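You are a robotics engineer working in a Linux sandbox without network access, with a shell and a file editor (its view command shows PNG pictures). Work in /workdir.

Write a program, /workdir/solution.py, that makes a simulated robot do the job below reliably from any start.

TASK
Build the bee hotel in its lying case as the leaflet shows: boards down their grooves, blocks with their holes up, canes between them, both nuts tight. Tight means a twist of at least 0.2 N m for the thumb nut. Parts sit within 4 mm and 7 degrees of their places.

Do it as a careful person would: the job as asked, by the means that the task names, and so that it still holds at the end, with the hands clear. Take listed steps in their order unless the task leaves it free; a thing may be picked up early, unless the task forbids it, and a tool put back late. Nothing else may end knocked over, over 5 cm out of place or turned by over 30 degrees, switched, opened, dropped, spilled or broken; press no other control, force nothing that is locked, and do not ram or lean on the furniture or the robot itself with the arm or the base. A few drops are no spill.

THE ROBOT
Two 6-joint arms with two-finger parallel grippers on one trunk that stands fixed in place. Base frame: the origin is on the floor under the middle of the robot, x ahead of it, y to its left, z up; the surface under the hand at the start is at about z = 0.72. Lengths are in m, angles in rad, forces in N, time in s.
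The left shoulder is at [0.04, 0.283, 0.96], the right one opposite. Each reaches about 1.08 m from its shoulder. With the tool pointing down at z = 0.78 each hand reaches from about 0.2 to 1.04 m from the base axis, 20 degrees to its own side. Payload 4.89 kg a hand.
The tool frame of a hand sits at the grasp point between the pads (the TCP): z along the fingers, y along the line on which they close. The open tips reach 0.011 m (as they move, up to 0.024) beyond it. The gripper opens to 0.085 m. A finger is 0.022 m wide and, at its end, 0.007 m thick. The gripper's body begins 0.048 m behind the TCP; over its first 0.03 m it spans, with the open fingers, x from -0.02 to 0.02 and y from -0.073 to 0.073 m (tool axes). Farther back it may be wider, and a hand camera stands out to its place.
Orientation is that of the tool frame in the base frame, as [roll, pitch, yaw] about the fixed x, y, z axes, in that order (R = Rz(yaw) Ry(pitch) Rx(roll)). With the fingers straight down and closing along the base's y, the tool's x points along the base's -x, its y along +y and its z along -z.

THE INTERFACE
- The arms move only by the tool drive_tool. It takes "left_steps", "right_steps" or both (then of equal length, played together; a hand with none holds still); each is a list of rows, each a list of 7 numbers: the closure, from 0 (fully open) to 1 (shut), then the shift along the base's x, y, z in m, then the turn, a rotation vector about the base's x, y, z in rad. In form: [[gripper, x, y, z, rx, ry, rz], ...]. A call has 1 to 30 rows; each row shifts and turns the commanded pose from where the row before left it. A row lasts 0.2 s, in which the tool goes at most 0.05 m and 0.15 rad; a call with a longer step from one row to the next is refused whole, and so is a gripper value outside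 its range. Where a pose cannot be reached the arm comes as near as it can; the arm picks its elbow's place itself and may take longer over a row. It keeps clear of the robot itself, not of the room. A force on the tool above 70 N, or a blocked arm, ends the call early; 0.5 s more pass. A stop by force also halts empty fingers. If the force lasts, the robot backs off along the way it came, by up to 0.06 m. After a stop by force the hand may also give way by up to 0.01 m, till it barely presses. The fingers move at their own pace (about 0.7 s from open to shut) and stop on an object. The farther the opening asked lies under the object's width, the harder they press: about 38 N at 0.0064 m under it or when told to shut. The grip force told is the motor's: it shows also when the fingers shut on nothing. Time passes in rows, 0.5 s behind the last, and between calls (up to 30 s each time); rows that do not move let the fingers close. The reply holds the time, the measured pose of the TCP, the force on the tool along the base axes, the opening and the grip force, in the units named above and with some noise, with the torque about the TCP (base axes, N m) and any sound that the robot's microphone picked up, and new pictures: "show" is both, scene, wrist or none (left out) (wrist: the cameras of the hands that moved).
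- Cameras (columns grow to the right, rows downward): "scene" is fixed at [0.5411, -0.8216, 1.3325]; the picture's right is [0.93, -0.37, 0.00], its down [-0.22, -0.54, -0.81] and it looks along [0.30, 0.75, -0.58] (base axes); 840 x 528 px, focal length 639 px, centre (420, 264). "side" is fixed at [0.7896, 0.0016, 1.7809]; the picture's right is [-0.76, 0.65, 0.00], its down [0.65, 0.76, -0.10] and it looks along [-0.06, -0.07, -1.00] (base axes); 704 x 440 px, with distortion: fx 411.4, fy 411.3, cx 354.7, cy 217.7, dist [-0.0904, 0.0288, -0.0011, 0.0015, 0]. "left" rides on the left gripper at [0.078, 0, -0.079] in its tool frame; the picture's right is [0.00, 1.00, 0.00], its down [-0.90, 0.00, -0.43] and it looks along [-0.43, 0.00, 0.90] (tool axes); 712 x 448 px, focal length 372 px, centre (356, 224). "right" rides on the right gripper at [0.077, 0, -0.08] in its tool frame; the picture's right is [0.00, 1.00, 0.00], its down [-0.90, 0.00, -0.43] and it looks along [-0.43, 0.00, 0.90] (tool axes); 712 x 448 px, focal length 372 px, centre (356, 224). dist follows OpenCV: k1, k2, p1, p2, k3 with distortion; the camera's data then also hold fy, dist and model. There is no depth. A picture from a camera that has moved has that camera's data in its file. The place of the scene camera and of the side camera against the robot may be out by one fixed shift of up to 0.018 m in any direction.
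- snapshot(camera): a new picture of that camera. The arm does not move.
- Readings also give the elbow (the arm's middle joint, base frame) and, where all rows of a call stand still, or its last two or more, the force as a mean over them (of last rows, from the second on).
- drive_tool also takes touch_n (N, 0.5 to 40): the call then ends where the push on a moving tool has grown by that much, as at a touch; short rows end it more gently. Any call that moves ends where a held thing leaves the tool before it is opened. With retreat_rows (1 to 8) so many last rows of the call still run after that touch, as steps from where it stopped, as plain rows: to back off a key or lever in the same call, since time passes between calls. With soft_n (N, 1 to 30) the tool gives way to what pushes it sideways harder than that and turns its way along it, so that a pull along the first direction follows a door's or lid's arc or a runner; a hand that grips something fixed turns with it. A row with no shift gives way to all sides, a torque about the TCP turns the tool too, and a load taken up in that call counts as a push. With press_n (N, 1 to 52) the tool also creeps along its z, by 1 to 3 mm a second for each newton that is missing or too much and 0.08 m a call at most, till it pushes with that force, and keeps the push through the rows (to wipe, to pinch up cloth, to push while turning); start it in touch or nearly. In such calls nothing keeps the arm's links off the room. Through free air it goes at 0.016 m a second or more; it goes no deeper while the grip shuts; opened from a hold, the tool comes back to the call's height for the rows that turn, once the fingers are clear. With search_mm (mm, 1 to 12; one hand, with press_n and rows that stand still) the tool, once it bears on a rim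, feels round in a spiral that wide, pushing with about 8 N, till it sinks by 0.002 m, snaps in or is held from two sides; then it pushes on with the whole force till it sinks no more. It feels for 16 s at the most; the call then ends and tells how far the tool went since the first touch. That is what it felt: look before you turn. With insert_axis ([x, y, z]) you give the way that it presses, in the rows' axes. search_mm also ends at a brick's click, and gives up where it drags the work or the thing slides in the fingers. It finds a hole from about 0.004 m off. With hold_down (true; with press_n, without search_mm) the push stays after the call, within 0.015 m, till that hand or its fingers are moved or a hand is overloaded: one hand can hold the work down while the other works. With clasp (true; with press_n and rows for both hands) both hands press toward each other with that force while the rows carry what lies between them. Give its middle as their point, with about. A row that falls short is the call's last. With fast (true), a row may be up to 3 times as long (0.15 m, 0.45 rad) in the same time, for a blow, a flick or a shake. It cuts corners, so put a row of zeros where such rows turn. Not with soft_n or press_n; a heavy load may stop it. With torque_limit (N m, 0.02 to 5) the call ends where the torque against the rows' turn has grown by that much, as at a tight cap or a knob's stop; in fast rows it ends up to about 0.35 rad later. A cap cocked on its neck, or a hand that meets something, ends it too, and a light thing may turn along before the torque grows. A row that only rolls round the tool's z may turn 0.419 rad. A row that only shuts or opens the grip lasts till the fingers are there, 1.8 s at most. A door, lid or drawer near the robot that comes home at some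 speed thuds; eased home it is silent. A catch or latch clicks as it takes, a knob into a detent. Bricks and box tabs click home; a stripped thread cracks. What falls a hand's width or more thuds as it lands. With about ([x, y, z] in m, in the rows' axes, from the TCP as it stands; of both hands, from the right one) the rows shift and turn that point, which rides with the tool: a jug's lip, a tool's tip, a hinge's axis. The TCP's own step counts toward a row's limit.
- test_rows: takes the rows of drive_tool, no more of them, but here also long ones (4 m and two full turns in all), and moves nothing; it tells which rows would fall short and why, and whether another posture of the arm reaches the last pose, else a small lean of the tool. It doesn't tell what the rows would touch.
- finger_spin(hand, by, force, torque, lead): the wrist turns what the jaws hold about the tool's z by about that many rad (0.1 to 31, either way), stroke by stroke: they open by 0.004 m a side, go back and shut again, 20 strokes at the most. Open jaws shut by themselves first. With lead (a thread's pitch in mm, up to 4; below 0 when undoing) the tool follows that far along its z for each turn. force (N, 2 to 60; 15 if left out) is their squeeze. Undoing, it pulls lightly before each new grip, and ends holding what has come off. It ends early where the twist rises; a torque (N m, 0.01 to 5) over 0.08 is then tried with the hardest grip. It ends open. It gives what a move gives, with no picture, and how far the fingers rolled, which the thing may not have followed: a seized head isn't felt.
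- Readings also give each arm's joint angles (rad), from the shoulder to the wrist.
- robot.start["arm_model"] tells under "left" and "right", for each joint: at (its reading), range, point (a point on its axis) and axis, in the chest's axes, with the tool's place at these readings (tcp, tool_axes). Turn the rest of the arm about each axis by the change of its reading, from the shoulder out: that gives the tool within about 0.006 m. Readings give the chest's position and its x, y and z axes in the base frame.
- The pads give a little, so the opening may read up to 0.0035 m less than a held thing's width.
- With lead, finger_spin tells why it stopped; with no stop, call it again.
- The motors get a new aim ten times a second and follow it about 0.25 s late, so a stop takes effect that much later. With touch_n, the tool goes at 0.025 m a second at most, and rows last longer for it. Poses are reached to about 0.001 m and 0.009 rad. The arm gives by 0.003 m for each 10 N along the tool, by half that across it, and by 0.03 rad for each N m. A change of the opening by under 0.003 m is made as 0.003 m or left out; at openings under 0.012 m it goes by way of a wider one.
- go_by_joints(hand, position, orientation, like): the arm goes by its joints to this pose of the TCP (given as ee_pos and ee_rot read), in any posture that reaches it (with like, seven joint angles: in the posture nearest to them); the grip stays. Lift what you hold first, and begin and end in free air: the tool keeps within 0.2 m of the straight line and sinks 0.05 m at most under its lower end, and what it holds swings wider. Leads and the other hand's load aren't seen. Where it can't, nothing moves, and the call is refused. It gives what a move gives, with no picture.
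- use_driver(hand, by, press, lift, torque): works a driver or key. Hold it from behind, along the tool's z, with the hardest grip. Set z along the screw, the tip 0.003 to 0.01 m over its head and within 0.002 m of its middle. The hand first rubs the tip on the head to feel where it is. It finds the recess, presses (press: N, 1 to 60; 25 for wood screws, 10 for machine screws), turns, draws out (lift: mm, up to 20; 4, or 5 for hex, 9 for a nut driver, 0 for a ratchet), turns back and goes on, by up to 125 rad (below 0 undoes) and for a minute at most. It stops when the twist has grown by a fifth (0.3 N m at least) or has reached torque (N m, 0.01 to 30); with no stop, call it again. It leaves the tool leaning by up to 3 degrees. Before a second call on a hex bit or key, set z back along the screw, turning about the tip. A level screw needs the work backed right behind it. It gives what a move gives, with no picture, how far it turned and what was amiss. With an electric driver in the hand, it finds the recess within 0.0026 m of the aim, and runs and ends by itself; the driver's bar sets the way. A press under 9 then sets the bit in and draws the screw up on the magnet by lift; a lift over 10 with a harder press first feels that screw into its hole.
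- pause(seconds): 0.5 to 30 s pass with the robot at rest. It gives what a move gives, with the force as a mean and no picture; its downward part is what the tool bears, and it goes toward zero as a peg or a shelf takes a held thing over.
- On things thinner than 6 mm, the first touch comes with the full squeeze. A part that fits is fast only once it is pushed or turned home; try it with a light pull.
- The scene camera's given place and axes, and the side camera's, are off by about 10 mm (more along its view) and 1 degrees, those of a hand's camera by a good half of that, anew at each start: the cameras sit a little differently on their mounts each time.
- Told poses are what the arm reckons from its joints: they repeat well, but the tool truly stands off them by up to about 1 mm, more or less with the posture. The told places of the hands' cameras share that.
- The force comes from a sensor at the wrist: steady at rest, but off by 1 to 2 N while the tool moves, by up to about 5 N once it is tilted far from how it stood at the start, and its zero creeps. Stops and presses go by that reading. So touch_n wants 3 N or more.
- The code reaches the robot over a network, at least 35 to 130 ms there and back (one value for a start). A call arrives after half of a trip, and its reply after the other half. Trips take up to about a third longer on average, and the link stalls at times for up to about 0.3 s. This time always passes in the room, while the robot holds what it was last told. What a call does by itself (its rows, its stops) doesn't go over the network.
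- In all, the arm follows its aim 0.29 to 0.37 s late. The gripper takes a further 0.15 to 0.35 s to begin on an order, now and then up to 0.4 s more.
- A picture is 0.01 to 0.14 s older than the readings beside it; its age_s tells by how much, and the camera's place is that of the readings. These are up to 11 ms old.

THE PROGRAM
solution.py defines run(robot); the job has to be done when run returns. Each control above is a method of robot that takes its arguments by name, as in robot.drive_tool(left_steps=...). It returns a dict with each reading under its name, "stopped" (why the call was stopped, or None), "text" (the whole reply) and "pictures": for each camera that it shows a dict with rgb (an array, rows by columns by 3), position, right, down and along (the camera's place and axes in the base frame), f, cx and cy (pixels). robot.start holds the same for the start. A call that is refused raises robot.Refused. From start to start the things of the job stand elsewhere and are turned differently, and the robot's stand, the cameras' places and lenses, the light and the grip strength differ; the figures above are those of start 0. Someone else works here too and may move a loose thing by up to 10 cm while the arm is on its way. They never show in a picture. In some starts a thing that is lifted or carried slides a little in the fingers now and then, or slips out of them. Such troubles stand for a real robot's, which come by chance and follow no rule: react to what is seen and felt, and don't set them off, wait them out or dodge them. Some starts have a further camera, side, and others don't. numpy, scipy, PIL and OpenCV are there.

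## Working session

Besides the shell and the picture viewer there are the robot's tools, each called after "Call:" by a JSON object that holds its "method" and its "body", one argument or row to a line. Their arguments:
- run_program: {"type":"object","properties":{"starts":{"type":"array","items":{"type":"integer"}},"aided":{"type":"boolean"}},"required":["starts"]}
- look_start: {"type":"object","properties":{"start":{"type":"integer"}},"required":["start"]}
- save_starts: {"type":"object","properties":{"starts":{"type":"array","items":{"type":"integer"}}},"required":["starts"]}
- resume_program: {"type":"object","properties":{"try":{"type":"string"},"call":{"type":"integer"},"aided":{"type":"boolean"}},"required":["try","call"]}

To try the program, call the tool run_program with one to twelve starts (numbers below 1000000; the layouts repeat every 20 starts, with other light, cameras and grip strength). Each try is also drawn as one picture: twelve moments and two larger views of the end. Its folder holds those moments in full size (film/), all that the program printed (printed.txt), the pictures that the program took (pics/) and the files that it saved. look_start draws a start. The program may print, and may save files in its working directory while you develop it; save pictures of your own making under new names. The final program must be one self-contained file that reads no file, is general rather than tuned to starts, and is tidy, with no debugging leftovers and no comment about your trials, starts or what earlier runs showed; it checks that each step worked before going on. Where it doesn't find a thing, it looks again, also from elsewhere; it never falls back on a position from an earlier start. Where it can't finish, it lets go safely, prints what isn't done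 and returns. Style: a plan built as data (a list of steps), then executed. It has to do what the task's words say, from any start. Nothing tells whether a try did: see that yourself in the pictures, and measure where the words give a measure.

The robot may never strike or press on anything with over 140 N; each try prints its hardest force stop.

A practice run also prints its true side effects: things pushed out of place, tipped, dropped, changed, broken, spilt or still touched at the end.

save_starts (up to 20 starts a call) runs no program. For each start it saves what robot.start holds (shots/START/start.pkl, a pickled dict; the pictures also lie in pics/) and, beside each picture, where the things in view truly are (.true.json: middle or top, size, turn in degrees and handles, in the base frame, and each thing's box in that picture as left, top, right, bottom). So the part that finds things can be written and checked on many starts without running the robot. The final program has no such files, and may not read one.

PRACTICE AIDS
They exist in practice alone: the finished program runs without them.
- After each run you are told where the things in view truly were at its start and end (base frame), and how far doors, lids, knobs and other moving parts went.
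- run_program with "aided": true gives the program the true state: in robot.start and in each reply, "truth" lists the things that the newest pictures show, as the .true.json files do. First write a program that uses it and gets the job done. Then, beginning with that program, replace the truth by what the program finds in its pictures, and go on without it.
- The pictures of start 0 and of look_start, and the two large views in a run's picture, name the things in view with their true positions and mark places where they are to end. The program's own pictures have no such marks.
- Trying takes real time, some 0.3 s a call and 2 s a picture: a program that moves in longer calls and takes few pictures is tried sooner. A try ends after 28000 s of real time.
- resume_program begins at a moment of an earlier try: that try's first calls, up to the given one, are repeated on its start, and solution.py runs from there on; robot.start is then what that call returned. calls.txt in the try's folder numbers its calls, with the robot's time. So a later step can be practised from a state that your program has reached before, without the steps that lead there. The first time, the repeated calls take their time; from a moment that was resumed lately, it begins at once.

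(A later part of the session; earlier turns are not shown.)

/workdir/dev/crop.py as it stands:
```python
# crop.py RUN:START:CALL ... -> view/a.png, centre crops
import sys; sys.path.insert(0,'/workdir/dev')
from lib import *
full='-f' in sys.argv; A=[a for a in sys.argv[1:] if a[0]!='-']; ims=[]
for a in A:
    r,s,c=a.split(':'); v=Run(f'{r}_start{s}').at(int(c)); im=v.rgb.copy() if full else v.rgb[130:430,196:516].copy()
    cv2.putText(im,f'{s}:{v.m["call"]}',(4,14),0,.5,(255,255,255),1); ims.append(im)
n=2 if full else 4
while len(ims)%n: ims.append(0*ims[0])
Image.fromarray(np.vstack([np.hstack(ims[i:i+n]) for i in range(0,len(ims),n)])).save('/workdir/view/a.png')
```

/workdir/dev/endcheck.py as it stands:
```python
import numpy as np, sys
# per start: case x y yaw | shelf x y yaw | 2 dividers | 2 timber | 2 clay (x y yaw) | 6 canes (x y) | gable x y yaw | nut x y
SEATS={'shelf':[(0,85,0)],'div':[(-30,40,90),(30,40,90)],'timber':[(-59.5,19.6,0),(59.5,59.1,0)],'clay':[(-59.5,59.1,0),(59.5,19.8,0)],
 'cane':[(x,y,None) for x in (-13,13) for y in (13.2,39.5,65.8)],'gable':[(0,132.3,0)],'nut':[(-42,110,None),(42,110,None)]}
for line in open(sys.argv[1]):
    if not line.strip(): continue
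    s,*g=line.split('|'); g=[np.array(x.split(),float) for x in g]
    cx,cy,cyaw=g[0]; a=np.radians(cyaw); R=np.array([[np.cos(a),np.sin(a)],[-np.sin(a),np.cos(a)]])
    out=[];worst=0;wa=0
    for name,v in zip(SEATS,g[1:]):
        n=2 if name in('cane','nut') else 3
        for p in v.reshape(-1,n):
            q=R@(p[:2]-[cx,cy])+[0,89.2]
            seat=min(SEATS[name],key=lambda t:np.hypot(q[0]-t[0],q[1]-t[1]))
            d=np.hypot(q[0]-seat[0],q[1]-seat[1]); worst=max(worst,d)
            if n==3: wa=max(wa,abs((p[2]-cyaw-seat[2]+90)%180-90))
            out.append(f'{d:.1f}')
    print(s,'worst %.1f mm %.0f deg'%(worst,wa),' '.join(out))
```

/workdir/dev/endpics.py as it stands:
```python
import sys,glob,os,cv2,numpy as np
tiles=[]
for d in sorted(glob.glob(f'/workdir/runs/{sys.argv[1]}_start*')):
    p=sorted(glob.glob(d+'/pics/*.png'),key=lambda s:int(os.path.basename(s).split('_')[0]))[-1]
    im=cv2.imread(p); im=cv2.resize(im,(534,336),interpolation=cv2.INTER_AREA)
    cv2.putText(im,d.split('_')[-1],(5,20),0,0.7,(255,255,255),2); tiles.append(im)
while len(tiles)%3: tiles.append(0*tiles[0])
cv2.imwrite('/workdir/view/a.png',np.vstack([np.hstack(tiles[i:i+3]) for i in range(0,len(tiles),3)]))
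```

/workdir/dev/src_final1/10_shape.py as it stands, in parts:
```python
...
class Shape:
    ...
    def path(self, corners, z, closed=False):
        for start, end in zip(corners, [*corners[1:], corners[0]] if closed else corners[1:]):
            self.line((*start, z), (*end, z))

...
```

```bash
cd /workdir && python dev/crop.py 026:260:138 026:260:141 026:260:143 026:260:152 026:266:182 026:266:184 026:266:187 026:266:197 026:269:413 026:269:415 026:269:420 026:269:423 026:269:110 026:269:113 026:269:118 026:269:121; sed -n 108,140p runs/026_start269/calls.txt | tr '\n' ';'
```

```text
108 222.8 s drive_tool;109 224.6 s drive_tool;110 224.7 s snapshot;111 228.2 s drive_tool;112 230.5 s drive_tool;113 230.6 s snapshot;114 232.1 s drive_tool;115 233.7 s drive_tool;116 234.9 s drive_tool;117 240.5 s drive_tool;118 240.6 s snapshot;119 242.2 s drive_tool;120 244.3 s drive_tool;121 244.4 s snapshot;122 247.2 s drive_tool;123 250.2 s drive_tool;124 252.2 s drive_tool;125 253.6 s drive_tool;126 255.2 s drive_tool;127 256.1 s drive_tool;128 257.3 s drive_tool;129 257.4 s snapshot;130 258.7 s drive_tool;131 264.5 s drive_tool;132 267.7 s drive_tool;133 267.8 s snapshot;134 271.3 s drive_tool;135 273.6 s drive_tool;136 273.7 s snapshot;137 275.4 s drive_tool;138 275.4 s snapshot;139 277.1 s drive_tool;140 278.2 s drive_tool;Traceback (most recent call last):
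  File "/workdir/dev/crop.py", line 6, in <module>
    r,s,c=a.split(':'); v=Run(f'{r}_start{s}').at(int(c)); im=v.rgb.copy() if full else v.rgb[130:430,196:516].copy()
                          ~~~^^^^^^^^^^^^^^^^^
  File "/workdir/dev/lib.py", line 39, in __init__
    s.dir=glob.glob(f'/workdir/runs/{name}*')[0] if '_' not in name else f'/workdir/runs/{name}'; s.meta=pickle.load(open(s.dir+'/views.pkl','rb'))
                                                                                                                     ~~~~^^^^^^^^^^^^^^^^^^^^^^^^^
FileNotFoundError: [Errno 2] No such file or directory: '/workdir/runs/026_start260/views.pkl'
```

View /workdir/view/a.png

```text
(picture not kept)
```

```bash
cd /workdir && ls runs/026_start260/pics | head -8; cat > dev/pm.py <<'E'
# pm.py RUN:START:CALL ... -> view/b.png from an untraced run's pictures
import sys,glob,os,cv2,numpy as np
tiles=[]
for a in sys.argv[1:]:
    r,s,c=a.split(':'); d=f'/workdir/runs/{r}_start{s}'
    snaps=[int(l.split()[0]) for l in open(d+'/calls.txt') if 'snapshot' in l]
    pics=sorted((p for p in glob.glob(d+'/pics/*.png') if int(os.path.basename(p).split('_')[0])>0),key=lambda s:int(os.path.basename(s).split('_')[0]))
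    assert len(pics)==len(snaps),(len(pics),len(snaps))
    im=cv2.resize(cv2.imread(pics[snaps.index(int(c))])[60:448,130:582],(400,343),interpolation=cv2.INTER_AREA)
    cv2.putText(im,f'{s}:{c}',(5,20),0,0.7,(255,255,255),2); tiles.append(im)
while len(tiles)%4: tiles.append(0*tiles[0])
cv2.imwrite('/workdir/view/b.png',np.vstack([np.hstack(tiles[i:i+4]) for i in range(0,len(tiles),4)]))
E
python dev/pm.py 026:260:138 026:260:141 026:260:143 026:260:152 026:266:182 026:266:184 026:266:187 026:266:197 026:269:413 026:269:415 026:269:420 026:269:423 026:269:133 026:269:136 026:269:138 026:269:142
```

```text
000_left.json
000_left.png
000_right.json
000_right.png
000_scene.json
000_scene.png
000_side.json
000_side.png
```

View /workdir/view/b.png

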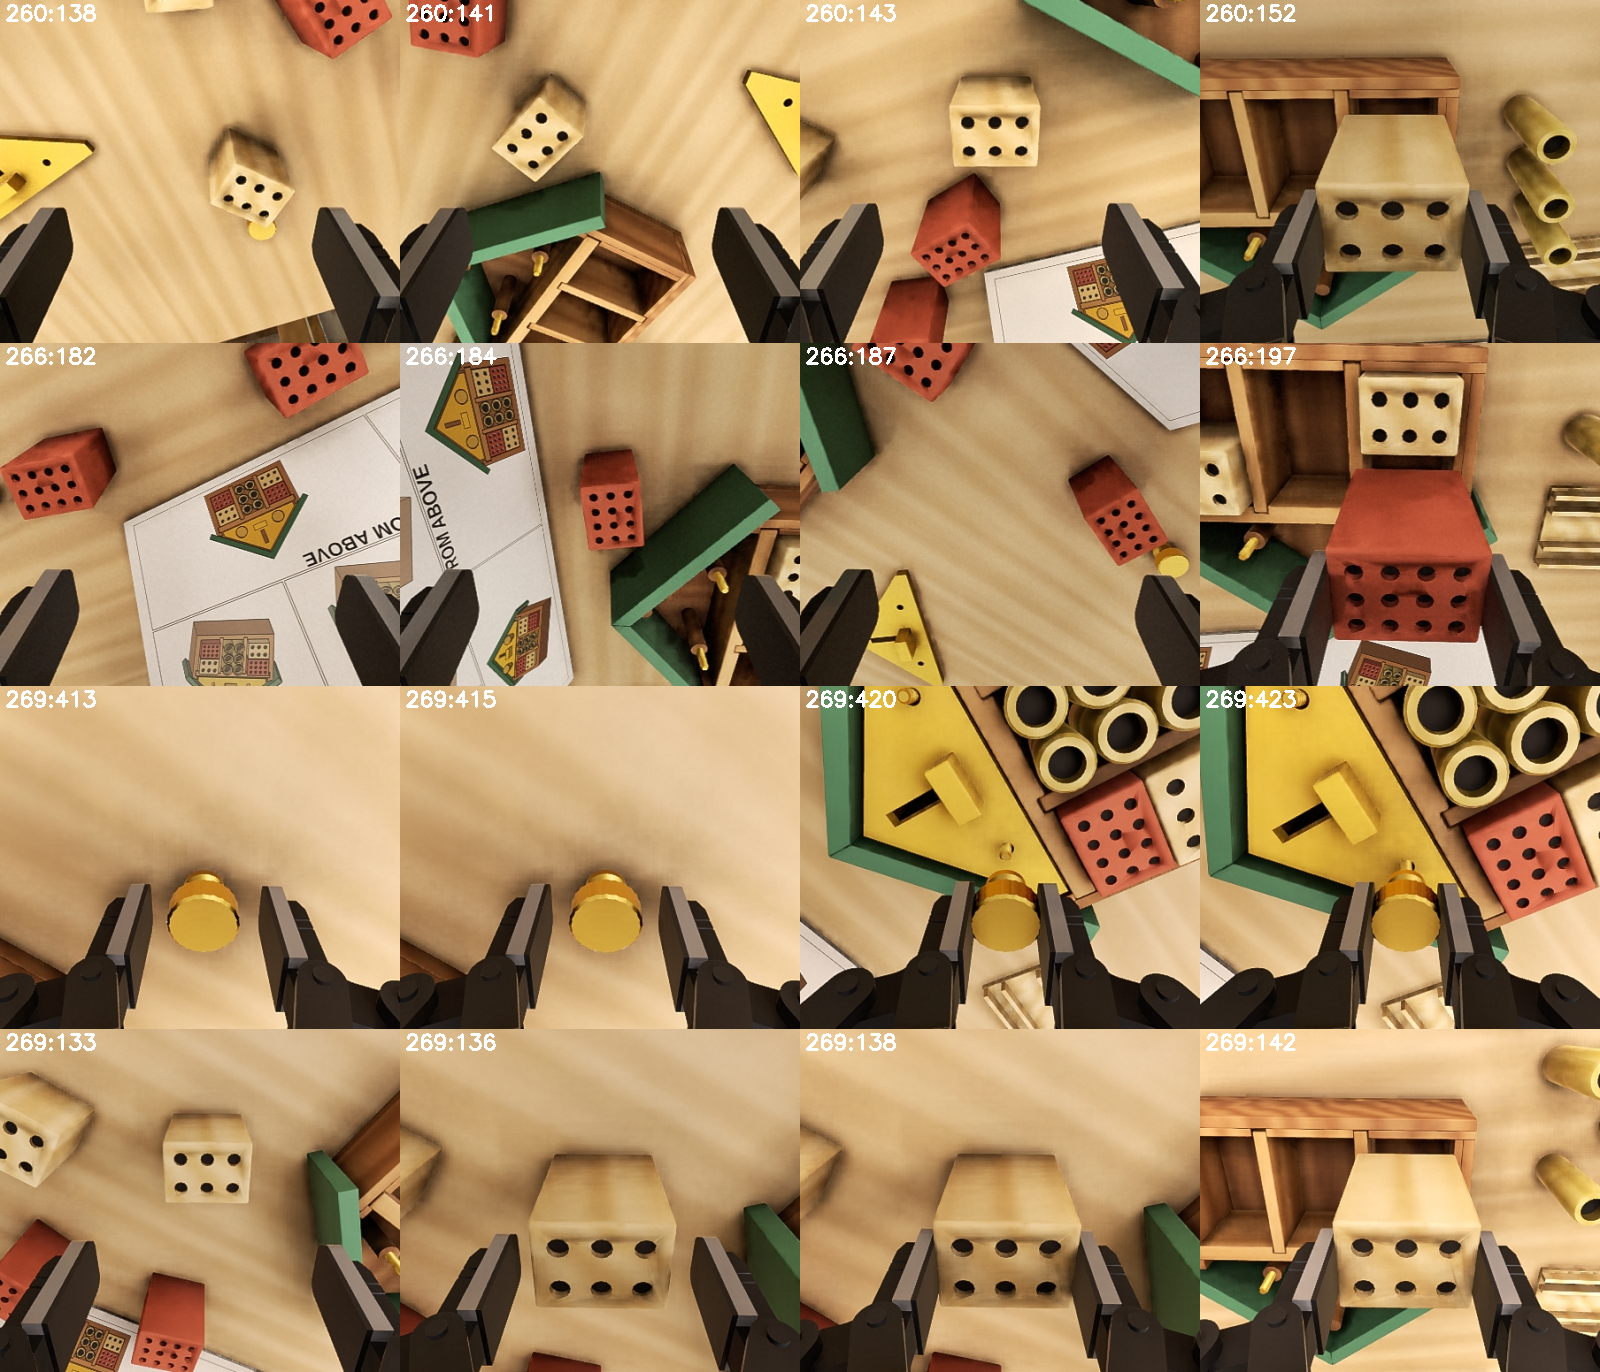

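```bash
cd /workdir && python dev/pm.py 026:260:130 026:260:136 026:266:175 026:266:182 026:269:384 026:269:389 026:269:392 026:269:399 026:269:402 026:269:410 026:269:118 026:269:121 026:269:129; sed -n 128,137p runs/026_start260/calls.txt | tr '\n' ';'; echo; sed -n 173,183p runs/026_start266/calls.txt | tr '\n' ';'; echo;  sed -n 388,411p runs/026_start269/calls.txt | tr '\n' ';'
```

```text
128 251.8 s drive_tool;129 255.5 s drive_tool;130 255.5 s snapshot;131 258.9 s drive_tool;132 260.8 s drive_tool;133 262.1 s drive_tool;134 263.6 s drive_tool;135 265.6 s drive_tool;136 265.6 s snapshot;137 270.0 s drive_tool;
173 312.3 s drive_tool;174 314.7 s drive_tool;175 314.7 s snapshot;176 318.4 s drive_tool;177 320.3 s drive_tool;178 321.7 s drive_tool;179 323.2 s drive_tool;180 324.1 s drive_tool;181 326.4 s drive_tool;182 326.5 s snapshot;183 330.9 s drive_tool;
388 693.7 s drive_tool;389 693.8 s snapshot;390 695.3 s drive_tool;391 697.5 s drive_tool;392 697.5 s snapshot;393 699.6 s drive_tool;394 701.0 s drive_tool;395 702.6 s drive_tool;396 703.9 s drive_tool;397 704.9 s drive_tool;398 707.1 s drive_tool;399 707.2 s snapshot;400 708.4 s drive_tool;401 711.5 s drive_tool;402 711.5 s snapshot;403 715.8 s drive_tool;404 719.5 s drive_tool;405 721.3 s drive_tool;406 722.9 s drive_tool;407 724.0 s drive_tool;408 725.4 s drive_tool;409 727.1 s drive_tool;410 727.2 s snapshot;411 730.9 s drive_tool;
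```

View /workdir/view/b.png

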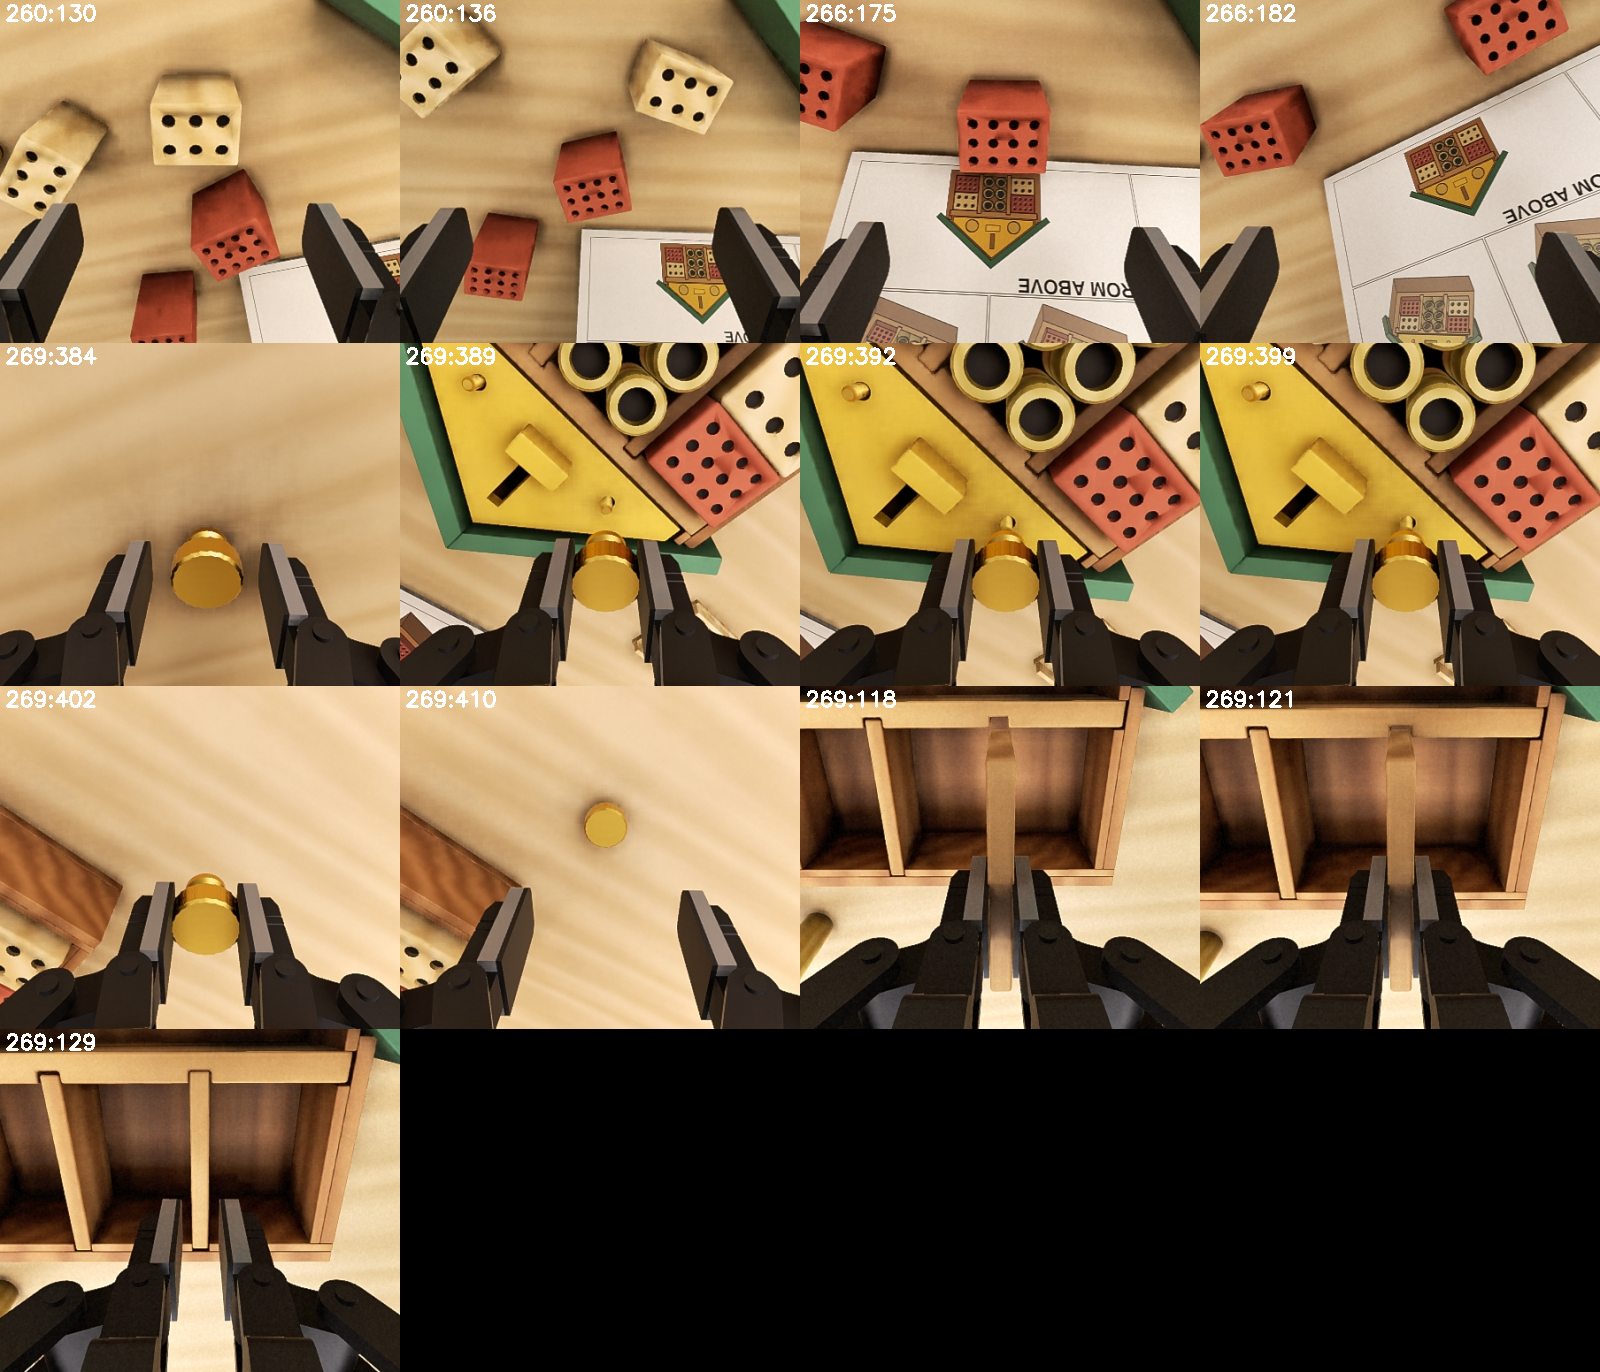

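Call:
{"method": "run_program", "body": {
  "starts": [272,273,274,275,276,277,278,279],
  "aided": false
}}

```text
start 272: the program ran to its end; ended at 1062 s after 450 calls; force stops 0; side effects: none; picture: runs/027_start272/film.png
truly, at the start (base frame, m): hotel case middle [0.689, -0.131, 0.754], turned -91.0 degrees; grooved shelf middle [0.836, 0.156, 0.75], turned -99.0 degrees; divider middle [0.798, 0.223, 0.75], turned -99.0 degrees; divider middle [0.779, 0.105, 0.75], turned -99.0 degrees; timber block middle [0.761, -0.31, 0.752], turned -56.0 degrees; timber block middle [0.759, -0.42, 0.752], turned 44.0 degrees; clay block middle [0.86, -0.312, 0.752], turned -90.0 degrees; clay block middle [0.844, -0.385, 0.752], turned -110.0 degrees; bamboo cane middle [0.658, 0.028, 0.753], turned -91.0 degrees; bamboo cane middle [0.629, 0.084, 0.753], turned -77.0 degrees; bamboo cane middle [0.588, 0.133, 0.753], turned -138.0 degrees; bamboo cane middle [0.682, 0.136, 0.753], turned -95.0 degrees; bamboo cane middle [0.584, 0.23, 0.753], turned -87.0 degrees; bamboo cane middle [0.699, 0.207, 0.753], turned -123.0 degrees; yellow gable middle [0.542, -0.377, 0.733], turned -92.0 degrees; thumb nut middle [0.657, 0.354, 0.732], turned -147.0 degrees
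truly, at the end (base frame, m): hotel case middle [0.689, -0.13, 0.754], turned -91.0 degrees; grooved shelf middle [0.685, -0.13, 0.753], turned -91.0 degrees; divider middle [0.639, -0.099, 0.753], turned 179.0 degrees; divider middle [0.639, -0.159, 0.753], turned 179.0 degrees; timber block middle [0.62, -0.069, 0.76], turned -91.0 degrees; timber block middle [0.657, -0.189, 0.76], turned 89.0 degrees; clay block middle [0.66, -0.07, 0.76], turned -91.0 degrees; clay block middle [0.618, -0.189, 0.76], turned -91.0 degrees; bamboo cane middle [0.639, -0.142, 0.761], turned -94.0 degrees; bamboo cane middle [0.639, -0.116, 0.761], turned -117.0 degrees; bamboo cane middle [0.665, -0.143, 0.761], turned 156.0 degrees; bamboo cane middle [0.612, -0.141, 0.761], turned -160.0 degrees; bamboo cane middle [0.612, -0.116, 0.761], turned -151.0 degrees; bamboo cane middle [0.665, -0.117, 0.761], turned 177.0 degrees; yellow gable middle [0.731, -0.132, 0.783], turned -91.0 degrees; thumb nut middle [0.708, -0.173, 0.79], turned 75.0 degrees
The bee hotel is built.

start 273: the program ran to its end; ended at 1341 s after 542 calls; force stops 0; side effects: none; picture: runs/027_start273/film.png
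truly, at the start (base frame, m): hotel case middle [0.849, -0.105, 0.754], turned -77.0 degrees; grooved shelf middle [0.948, 0.17, 0.75], turned -101.0 degrees; divider middle [0.912, 0.237, 0.75], turned -101.0 degrees; divider middle [0.89, 0.119, 0.75], turned -101.0 degrees; timber block middle [0.847, -0.283, 0.752], turned -90.0 degrees; timber block middle [0.792, -0.394, 0.752], turned -93.0 degrees; clay block middle [0.921, -0.307, 0.752], turned -91.0 degrees; clay block middle [0.98, -0.328, 0.752], turned -79.0 degrees; bamboo cane middle [0.675, 0.065, 0.753], turned -90.0 degrees; bamboo cane middle [0.745, 0.089, 0.753], turned 59.0 degrees; bamboo cane middle [0.643, 0.108, 0.753], turned -79.0 degrees; bamboo cane middle [0.799, 0.065, 0.753], turned 135.0 degrees; bamboo cane middle [0.804, 0.141, 0.753], turned 97.0 degrees; bamboo cane middle [0.761, 0.236, 0.753], turned 155.0 degrees; yellow gable middle [0.926, -0.512, 0.733], turned -157.0 degrees; thumb nut middle [0.781, 0.314, 0.732], turned -122.0 degrees
truly, at the end (base frame, m): hotel case middle [0.847, -0.105, 0.754], turned -78.0 degrees; grooved shelf middle [0.843, -0.106, 0.753], turned -78.0 degrees; divider middle [0.792, -0.086, 0.753], turned 12.0 degrees; divider middle [0.805, -0.145, 0.753], turned 12.0 degrees; timber block middle [0.831, -0.169, 0.76], turned -77.0 degrees; timber block middle [0.766, -0.062, 0.76], turned -78.0 degrees; clay block middle [0.804, -0.054, 0.76], turned -78.0 degrees; clay block middle [0.792, -0.178, 0.76], turned 102.0 degrees; bamboo cane middle [0.827, -0.122, 0.761], turned 179.0 degrees; bamboo cane middle [0.776, -0.134, 0.761], turned -25.0 degrees; bamboo cane middle [0.821, -0.097, 0.761], turned -124.0 degrees; bamboo cane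 middle [0.795, -0.104, 0.761], turned 111.0 degrees; bamboo cane middle [0.8, -0.128, 0.761], turned 51.0 degrees; bamboo cane middle [0.77, -0.109, 0.761], turned 98.0 degrees; yellow gable middle [0.89, -0.096, 0.783], turned -78.0 degrees; thumb nut middle [0.876, -0.141, 0.79], turned 90.0 degrees
lower timber block: the timber block is not between the fingers
lower clay block: the fingers do not get down around the clay block
The bee hotel is built.

start 274: the program ran to its end; ended at 1188 s after 475 calls; force stops 0; side effects: none; picture: runs/027_start274/film.png
truly, at the start (base frame, m): hotel case middle [0.768, -0.175, 0.754], turned -179.0 degrees; grooved shelf middle [0.939, 0.109, 0.75], turned -88.0 degrees; divider middle [0.889, 0.167, 0.75], turned -88.0 degrees; divider middle [0.892, 0.047, 0.75], turned -88.0 degrees; timber block middle [0.841, -0.364, 0.752], turned -100.0 degrees; timber block middle [0.855, -0.469, 0.752], turned -87.0 degrees; clay block middle [0.925, -0.327, 0.752], turned -90.0 degrees; clay block middle [0.946, -0.4, 0.752], turned -90.0 degrees; bamboo cane middle [0.71, -0.028, 0.753], turned -58.0 degrees; bamboo cane middle [0.76, 0.045, 0.753], turned -95.0 degrees; bamboo cane middle [0.705, 0.11, 0.753], turned -120.0 degrees; bamboo cane middle [0.811, -0.017, 0.753], turned -95.0 degrees; bamboo cane middle [0.653, 0.073, 0.753], turned -80.0 degrees; bamboo cane middle [0.828, 0.141, 0.753], turned 68.0 degrees; yellow gable middle [0.651, -0.383, 0.733], turned 127.0 degrees; thumb nut middle [0.758, 0.26, 0.732], turned -91.0 degrees
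truly, at the end (base frame, m): hotel case middle [0.769, -0.173, 0.754], turned 177.0 degrees; grooved shelf middle [0.77, -0.168, 0.753], turned 177.0 degrees; divider middle [0.802, -0.124, 0.753], turned -93.0 degrees; divider middle [0.742, -0.122, 0.753], turned 87.0 degrees; timber block middle [0.832, -0.106, 0.76], turned -3.0 degrees; timber block middle [0.712, -0.14, 0.76], turned -3.0 degrees; clay block middle [0.83, -0.145, 0.76], turned -2.0 degrees; clay block middle [0.713, -0.101, 0.76], turned -3.0 degrees; bamboo cane middle [0.759, -0.122, 0.761], turned -71.0 degrees; bamboo cane middle [0.758, -0.148, 0.761], turned -107.0 degrees; bamboo cane middle [0.784, -0.15, 0.761], turned -135.0 degrees; bamboo cane middle [0.784, -0.123, 0.761], turned -24.0 degrees; bamboo cane middle [0.76, -0.096, 0.761], turned -99.0 degrees; bamboo cane middle [0.786, -0.097, 0.761], turned 46.0 degrees; yellow gable middle [0.767, -0.215, 0.783], turned 177.0 degrees; thumb nut middle [0.726, -0.191, 0.79], turned -106.0 degrees
The bee hotel is built.

start 275: the program ran to its end; ended at 1176 s after 467 calls; force stops 0; side effects: none; picture: runs/027_start275/film.png
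truly, at the start (base frame, m): hotel case middle [0.724, -0.136, 0.754], turned 87.0 degrees; grooved shelf middle [0.881, 0.117, 0.75], turned -87.0 degrees; divider middle [0.83, 0.175, 0.75], turned -87.0 degrees; divider middle [0.835, 0.055, 0.75], turned -87.0 degrees; timber block middle [0.874, -0.224, 0.752], turned -88.0 degrees; timber block middle [0.755, -0.376, 0.752], turned -117.0 degrees; clay block middle [0.873, -0.308, 0.752], turned 9.0 degrees; clay block middle [0.953, -0.385, 0.752], turned -125.0 degrees; bamboo cane middle [0.712, 0.086, 0.753], turned -73.0 degrees; bamboo cane middle [0.765, 0.094, 0.753], turned -82.0 degrees; bamboo cane middle [0.655, 0.137, 0.753], turned -125.0 degrees; bamboo cane middle [0.724, 0.027, 0.753], turned -121.0 degrees; bamboo cane middle [0.698, 0.225, 0.753], turned -54.0 degrees; bamboo cane middle [0.753, 0.2, 0.753], turned -89.0 degrees; yellow gable middle [0.52, -0.297, 0.733], turned 63.0 degrees; thumb nut middle [0.83, 0.272, 0.732], turned -82.0 degrees
truly, at the end (base frame, m): hotel case middle [0.723, -0.136, 0.754], turned 87.0 degrees; grooved shelf middle [0.726, -0.136, 0.753], turned 87.0 degrees; divider middle [0.773, -0.108, 0.753], turned -4.0 degrees; divider middle [0.77, -0.168, 0.753], turned -3.0 degrees; timber block middle [0.789, -0.199, 0.76], turned -93.0 degrees; timber block middle [0.756, -0.078, 0.76], turned -93.0 degrees; clay block middle [0.75, -0.197, 0.76], turned 87.0 degrees; clay block middle [0.796, -0.08, 0.76], turned -93.0 degrees; bamboo cane middle [0.772, -0.151, 0.761], turned -105.0 degrees; bamboo cane middle [0.799, -0.127, 0.761], turned -31.0 degrees; bamboo cane middle [0.798, -0.153, 0.761], turned -110.0 degrees; bamboo cane middle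 [0.773, -0.126, 0.761], turned -148.0 degrees; bamboo cane middle [0.745, -0.149, 0.761], turned -108.0 degrees; bamboo cane middle [0.746, -0.123, 0.761], turned -157.0 degrees; yellow gable middle [0.68, -0.134, 0.783], turned 87.0 degrees; thumb nut middle [0.7, -0.177, 0.79], turned -144.0 degrees
lower clay block: the clay block slipped from the fingers
right nut: the nut slipped from the fingers
The bee hotel is built.

start 276: the program ran to its end; ended at 1253 s after 486 calls; force stops 0; side effects: none; picture: runs/027_start276/film.png
truly, at the start (base frame, m): hotel case middle [0.778, -0.044, 0.754], turned -97.0 degrees; grooved shelf middle [0.936, 0.223, 0.75], turned -95.0 degrees; divider middle [0.893, 0.287, 0.75], turned -95.0 degrees; divider middle [0.884, 0.168, 0.75], turned -95.0 degrees; timber block middle [0.769, -0.264, 0.752], turned -97.0 degrees; timber block middle [0.719, -0.36, 0.752], turned -110.0 degrees; clay block middle [0.878, -0.247, 0.752], turned 3.0 degrees; clay block middle [0.888, -0.335, 0.752], turned -93.0 degrees; bamboo cane middle [0.643, 0.135, 0.753], turned 176.0 degrees; bamboo cane middle [0.692, 0.115, 0.753], turned 103.0 degrees; bamboo cane middle [0.797, 0.135, 0.753], turned -88.0 degrees; bamboo cane middle [0.7, 0.177, 0.753], turned -89.0 degrees; bamboo cane middle [0.591, 0.173, 0.753], turned -119.0 degrees; bamboo cane middle [0.651, 0.213, 0.753], turned -160.0 degrees; yellow gable middle [0.915, -0.472, 0.733], turned -75.0 degrees; thumb nut middle [0.811, 0.317, 0.732], turned 135.0 degrees
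truly, at the end (base frame, m): hotel case middle [0.777, -0.043, 0.754], turned -97.0 degrees; grooved shelf middle [0.773, -0.043, 0.753], turned -97.0 degrees; divider middle [0.732, -0.007, 0.753], turned 173.0 degrees; divider middle [0.724, -0.067, 0.753], turned -8.0 degrees; timber block middle [0.715, 0.024, 0.76], turned -97.0 degrees; timber block middle [0.739, -0.099, 0.76], turned 83.0 degrees; clay block middle [0.755, 0.019, 0.76], turned 83.0 degrees; clay block middle [0.7, -0.094, 0.76], turned -97.0 degrees; bamboo cane middle [0.752, -0.053, 0.761], turned -142.0 degrees; bamboo cane middle [0.726, -0.05, 0.761], turned 101.0 degrees; bamboo cane middle [0.73, -0.024, 0.761], turned -86.0 degrees; bamboo cane middle [0.755, -0.027, 0.761], turned -144.0 degrees; bamboo cane middle [0.7, -0.046, 0.761], turned 173.0 degrees; bamboo cane middle [0.703, -0.021, 0.761], turned 121.0 degrees; yellow gable middle [0.819, -0.049, 0.783], turned -97.0 degrees; thumb nut middle [0.803, -0.004, 0.79], turned 59.0 degrees
upper timber block: the timber block slipped from the fingers
upper timber block: the timber block on its side slipped from the fingers
The bee hotel is built.

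start 277: the program ran to its end; ended at 1065 s after 443 calls; force stops 0; side effects: none; picture: runs/027_start277/film.png
truly, at the start (base frame, m): hotel case middle [0.817, -0.162, 0.754], turned -95.0 degrees; grooved shelf middle [0.88, 0.106, 0.75], turned -91.0 degrees; divider middle [0.833, 0.166, 0.75], turned -91.0 degrees; divider middle [0.831, 0.046, 0.75], turned -91.0 degrees; timber block middle [0.715, -0.333, 0.752], turned -63.0 degrees; timber block middle [0.752, -0.461, 0.752], turned 37.0 degrees; clay block middle [0.91, -0.347, 0.752], turned 124.0 degrees; clay block middle [0.907, -0.427, 0.752], turned -102.0 degrees; bamboo cane middle [0.659, 0.001, 0.753], turned -113.0 degrees; bamboo cane middle [0.723, 0.045, 0.753], turned -99.0 degrees; bamboo cane middle [0.589, 0.078, 0.753], turned -103.0 degrees; bamboo cane middle [0.782, -0.006, 0.753], turned -53.0 degrees; bamboo cane middle [0.682, 0.156, 0.753], turned -68.0 degrees; bamboo cane middle [0.66, 0.092, 0.753], turned -82.0 degrees; yellow gable middle [0.636, -0.161, 0.733], turned 92.0 degrees; thumb nut middle [0.831, 0.258, 0.732], turned -115.0 degrees
truly, at the end (base frame, m): hotel case middle [0.815, -0.162, 0.754], turned -95.0 degrees; grooved shelf middle [0.812, -0.161, 0.753], turned -95.0 degrees; divider middle [0.769, -0.128, 0.753], turned -5.0 degrees; divider middle [0.764, -0.187, 0.753], turned 175.0 degrees; timber block middle [0.751, -0.097, 0.76], turned -95.0 degrees; timber block middle [0.78, -0.219, 0.76], turned 85.0 degrees; clay block middle [0.791, -0.1, 0.76], turned 85.0 degrees; clay block middle [0.741, -0.215, 0.76], turned -95.0 degrees; bamboo cane middle [0.766, -0.145, 0.761], turned -142.0 degrees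; bamboo cane middle [0.791, -0.173, 0.761], turned -60.0 degrees; bamboo cane middle [0.738, -0.168, 0.761], turned -69.0 degrees; bamboo cane middle [0.764, -0.171, 0.761], turned -63.0 degrees; bamboo cane middle [0.74, -0.143, 0.761], turned -43.0 degrees; bamboo cane middle [0.793, -0.148, 0.761], turned -39.0 degrees; yellow gable middle [0.858, -0.165, 0.783], turned -95.0 degrees; thumb nut middle [0.833, -0.205, 0.79], turned -88.0 degrees
The bee hotel is built.

start 278: the program ran to its end; ended at 1060 s after 420 calls; force stops 0; side effects: none; picture: runs/027_start278/film.png
truly, at the start (base frame, m): hotel case middle [0.689, -0.054, 0.754], turned -97.0 degrees; grooved shelf middle [0.84, 0.23, 0.75], turned -93.0 degrees; divider middle [0.796, 0.293, 0.75], turned -93.0 degrees; divider middle [0.789, 0.173, 0.75], turned -93.0 degrees; timber block middle [0.732, -0.247, 0.752], turned -89.0 degrees; timber block middle [0.733, -0.33, 0.752], turned -57.0 degrees; clay block middle [0.841, -0.258, 0.752], turned -110.0 degrees; clay block middle [0.825, -0.371, 0.752], turned 86.0 degrees; bamboo cane middle [0.662, 0.129, 0.753], turned 80.0 degrees; bamboo cane middle [0.842, 0.033, 0.753], turned -118.0 degrees; bamboo cane middle [0.587, 0.153, 0.753], turned -122.0 degrees; bamboo cane middle [0.718, 0.149, 0.753], turned -127.0 degrees; bamboo cane middle [0.67, 0.19, 0.753], turned -82.0 degrees; bamboo cane middle [0.683, 0.244, 0.753], turned -99.0 degrees; yellow gable middle [0.504, -0.322, 0.733], turned 93.0 degrees; thumb nut middle [0.657, 0.303, 0.732], turned 115.0 degrees
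truly, at the end (base frame, m): hotel case middle [0.689, -0.054, 0.754], turned -97.0 degrees; grooved shelf middle [0.684, -0.054, 0.753], turned -97.0 degrees; divider middle [0.643, -0.018, 0.753], turned 173.0 degrees; divider middle [0.636, -0.078, 0.753], turned -7.0 degrees; timber block middle [0.651, -0.109, 0.76], turned -97.0 degrees; timber block middle [0.627, 0.014, 0.76], turned -97.0 degrees; clay block middle [0.666, 0.009, 0.76], turned -97.0 degrees; clay block middle [0.612, -0.104, 0.76], turned 83.0 degrees; bamboo cane middle [0.639, -0.035, 0.761], turned 94.0 degrees; bamboo cane middle [0.637, -0.06, 0.761], turned -137.0 degrees; bamboo cane middle [0.612, -0.057, 0.761], turned 176.0 degrees; bamboo cane middle [0.664, -0.063, 0.761], turned -94.0 degrees; bamboo cane middle [0.667, -0.038, 0.761], turned -141.0 degrees; bamboo cane middle [0.614, -0.031, 0.761], turned 156.0 degrees; yellow gable middle [0.731, -0.06, 0.783], turned -97.0 degrees; thumb nut middle [0.714, -0.015, 0.79], turned 47.0 degrees
The bee hotel is built.

start 279: the program ran to its end; ended at 1052 s after 443 calls; force stops 0; side effects: none; picture: runs/027_start279/film.png
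truly, at the start (base frame, m): hotel case middle [0.734, -0.158, 0.754], turned -90.0 degrees; grooved shelf middle [0.824, 0.087, 0.75], turned -84.0 degrees; divider middle [0.77, 0.142, 0.75], turned -84.0 degrees; divider middle [0.782, 0.022, 0.75], turned -84.0 degrees; timber block middle [0.705, -0.322, 0.752], turned -101.0 degrees; timber block middle [0.764, -0.441, 0.752], turned -76.0 degrees; clay block middle [0.838, -0.339, 0.752], turned -29.0 degrees; clay block middle [0.846, -0.459, 0.752], turned -120.0 degrees; bamboo cane middle [0.598, -0.065, 0.753], turned -59.0 degrees; bamboo cane middle [0.638, 0.018, 0.753], turned -115.0 degrees; bamboo cane middle [0.708, 0.0, 0.753], turned -103.0 degrees; bamboo cane middle [0.611, 0.083, 0.753], turned -115.0 degrees; bamboo cane middle [0.664, 0.106, 0.753], turned -120.0 degrees; bamboo cane middle [0.711, 0.166, 0.753], turned -109.0 degrees; yellow gable middle [0.499, -0.322, 0.733], turned 92.0 degrees; thumb nut middle [0.813, 0.265, 0.732], turned -59.0 degrees
truly, at the end (base frame, m): hotel case middle [0.734, -0.157, 0.754], turned -90.0 degrees; grooved shelf middle [0.73, -0.157, 0.753], turned -90.0 degrees; divider middle [0.685, -0.127, 0.753], turned 0.0 degrees; divider middle [0.684, -0.187, 0.753], turned 179.0 degrees; timber block middle [0.665, -0.097, 0.76], turned -90.0 degrees; timber block middle [0.704, -0.217, 0.76], turned -90.0 degrees; clay block middle [0.704, -0.098, 0.76], turned -90.0 degrees; clay block middle [0.664, -0.216, 0.76], turned -90.0 degrees; bamboo cane middle [0.684, -0.17, 0.761], turned -60.0 degrees; bamboo cane middle [0.711, -0.17, 0.761], turned -165.0 degrees; bamboo cane middle [0.687, -0.144, 0.761], turned -124.0 degrees; bamboo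 cane middle [0.657, -0.17, 0.761], turned -171.0 degrees; bamboo cane middle [0.711, -0.144, 0.761], turned -169.0 degrees; bamboo cane middle [0.657, -0.144, 0.761], turned -180.0 degrees; yellow gable middle [0.777, -0.157, 0.783], turned -90.0 degrees; thumb nut middle [0.755, -0.199, 0.79], turned -144.0 degrees
The bee hotel is built.
```

```bash
cd /workdir && cat > dev/end027.txt <<'E'
272|689 -130 -91|685 -130 -91|639 -99 179 639 -159 179|620 -69 -91 657 -189 89|660 -70 -91 618 -189 -91|639 -142 639 -116 665 -143 612 -141 612 -116 665 -117|731 -132 -91|708 -173
273|847 -105 -78|843 -106 -78|792 -86 12 805 -145 12|831 -169 -77 766 -62 -78|804 -54 -78 792 -178 102|827 -122 776 -134 821 -97 795 -104 800 -128 770 -109|890 -96 -78|876 -141
274|769 -173 177|770 -168 177|802 -124 -93 742 -122 87|832 -106 -3 712 -140 -3|830 -145 -2 713 -101 -3|759 -122 758 -148 784 -150 784 -123 760 -96 786 -97|767 -215 177|726 -191
275|723 -136 87|726 -136 87|773 -108 -4 770 -168 -3|789 -199 -93 756 -78 -93|750 -197 87 796 -80 -93|772 -151 799 -127 798 -153 773 -126 745 -149 746 -123|680 -134 87|700 -177
276|777 -43 -97|773 -43 -97|732 -7 173 724 -67 -8|715 24 -97 739 -99 83|755 19 83 700 -94 -97|752 -53 726 -50 730 -24 755 -27 700 -46 703 -21|819 -49 -97|803 -4
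277|815 -162 -95|812 -161 -95|769 -128 -5 764 -187 175|751 -97 -95 780 -219 85|791 -100 85 741 -215 -95|766 -145 791 -173 738 -168 764 -171 740 -143 793 -148|858 -165 -95|833 -205
278|689 -54 -97|684 -54 -97|643 -18 173 636 -78 -7|651 -109 -97 627 14 -97|666 9 -97 612 -104 83|639 -35 637 -60 612 -57 664 -63 667 -38 614 -31|731 -60 -97|714 -15
279|734 -157 -90|730 -157 -90|685 -127 0 684 -187 179|665 -97 -90 704 -217 -90|704 -98 -90 664 -216 -90|684 -170 711 -170 687 -144 657 -170 711 -144 657 -144|777 -157 -90|755 -199
E
python dev/endcheck.py dev/end027.txt; python dev/endpics.py 027; md5sum solution.py runs/027_start279/solution.py runs/026_start260/solution.py; cat runs/02[67]_start*/printed.txt | grep -v "is built" | sed 's/^[^:]*: //' | sort | uniq -c; grep -h -m3 "torque asked" runs/024_start248/*.txt | cut -c1-400
```

```text
272 worst 1.7 mm 0 deg 0.2 1.3 0.3 0.5 0.9 0.1 0.9 0.2 0.6 0.6 1.0 1.3 0.9 1.7 1.2
273 worst 1.5 mm 1 deg 0.2 0.6 0.4 1.2 0.9 1.5 0.6 0.6 0.8 0.4 1.5 1.1 0.9 0.8 0.8
274 worst 1.5 mm 1 deg 1.1 1.5 0.5 0.6 0.9 1.1 0.5 0.8 1.2 0.9 1.2 0.4 0.8 1.1 0.6
275 worst 1.6 mm 1 deg 1.2 0.9 0.8 0.4 0.2 0.1 0.6 0.6 0.6 0.2 0.5 1.4 1.6 0.3 0.1
276 worst 1.1 mm 1 deg 0.5 0.3 0.6 0.6 1.1 1.0 1.0 0.2 0.2 0.7 0.4 0.6 0.2 1.1 0.3
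277 worst 1.3 mm 0 deg 1.3 0.4 0.9 0.4 0.4 0.8 0.4 0.7 0.5 0.4 0.5 0.7 1.0 0.8 1.1
278 worst 2.3 mm 0 deg 1.0 0.9 0.6 1.0 0.5 0.5 1.1 2.3 1.4 0.6 1.1 0.4 1.4 1.1 0.8
279 worst 2.7 mm 1 deg 0.2 0.2 0.8 0.8 0.5 0.5 0.8 0.3 0.4 2.7 1.0 0.4 1.0 0.1 0.2
aec375e80004c8da8d86cb3183a64ed3  solution.py
aec375e80004c8da8d86cb3183a64ed3  runs/027_start279/solution.py
aec375e80004c8da8d86cb3183a64ed3  runs/026_start260/solution.py
      1 the clay block is not between the fingers
      1 the clay block slipped from the fingers
      2 the fingers do not get down around the clay block
      1 the fingers do not get down around the timber block
      1 the gable is not between the fingers
      1 the left hand did not get there (None)
      1 the nut has shifted in the fingers
      1 the nut is not between the fingers
      1 the nut on its rim slipped from the fingers
      5 the nut slipped from the fingers
      1 the timber block is not between the fingers
      1 the timber block on its side slipped from the fingers
      1 the timber block slipped from the fingers
[ 414  932.5] finger_spin {'hand': 'left', 'by': 18.84955592153876, 'torque': 0.3, 'lead': 1.0} (783.4 -30.2 818.9) F (-0.5 -0.2 0.7) M (0.00 -0.08 -0.01) g 0.0381 j6 0.569 | fingers rolled: 13.334 / strokes: 7 / stopped: the twist at the wrist rose to the torque asked for
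[ 458 1163.7] finger_spin {'hand': 'right', 'by': 18.84955592153876, 'torque': 0.3, 'lead': 1.0} (792.5 -114.0 817.0) F (0.9 -1.1 -0.1) M (0.16 0.12 -0.02) g 0.0381 j6 1.585 | fingers rolled: 14.678 / strokes: 7 / stopped: the twist at the wrist rose to the torque asked for
```

View /workdir/view/a.png

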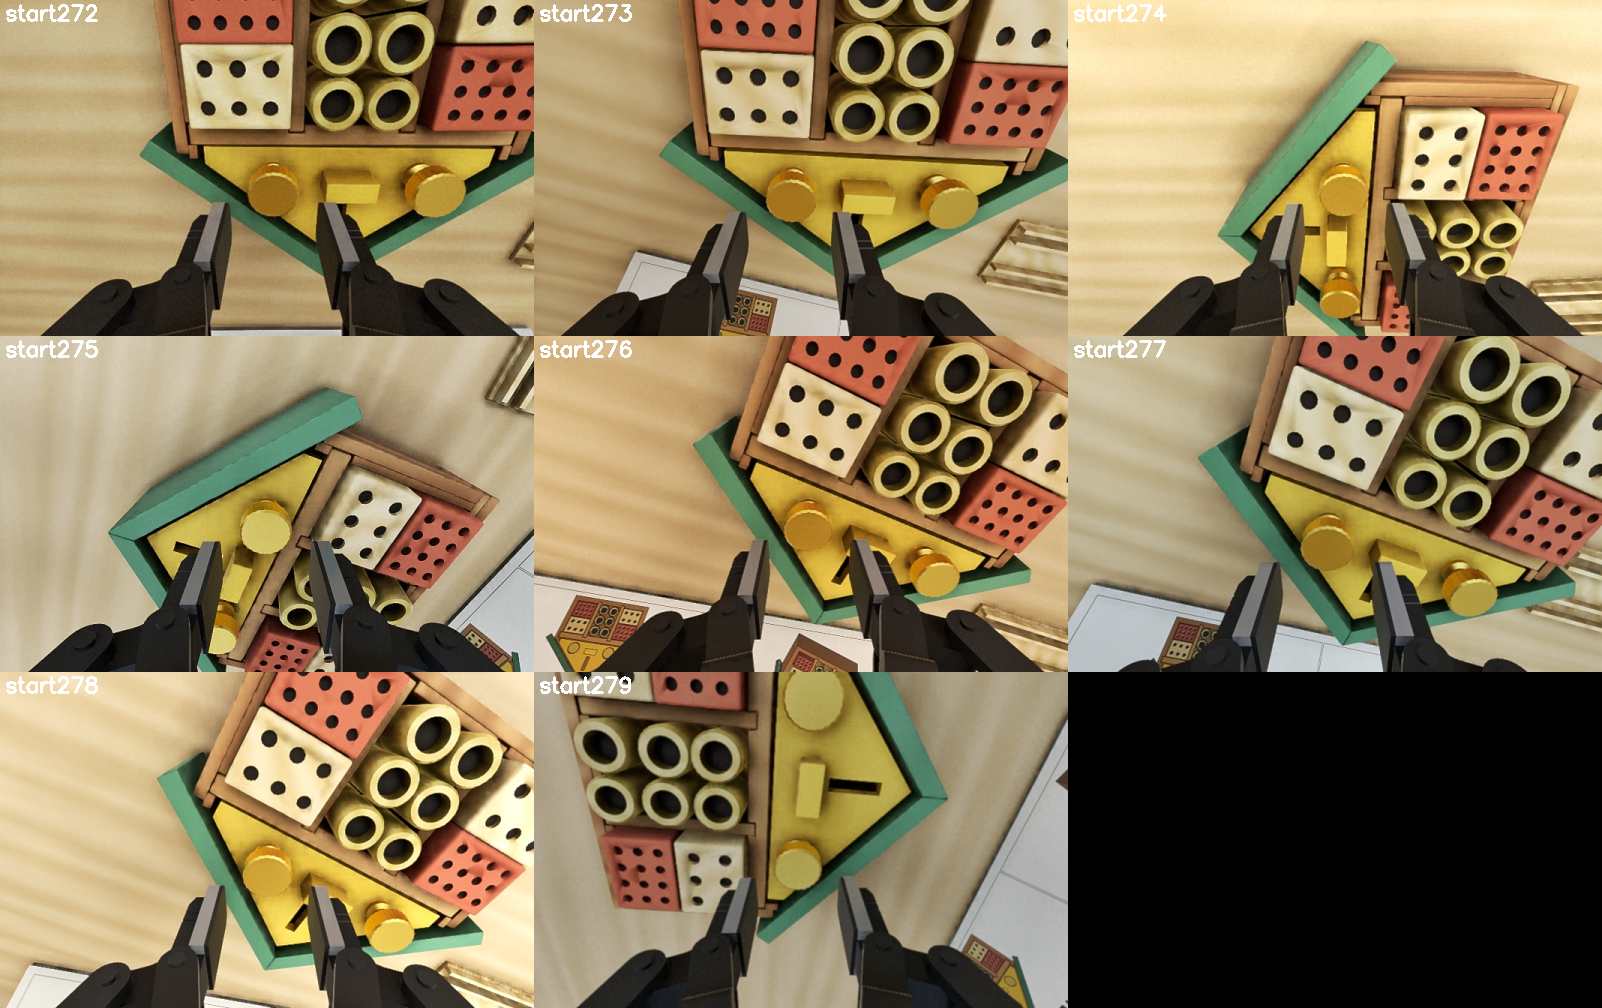

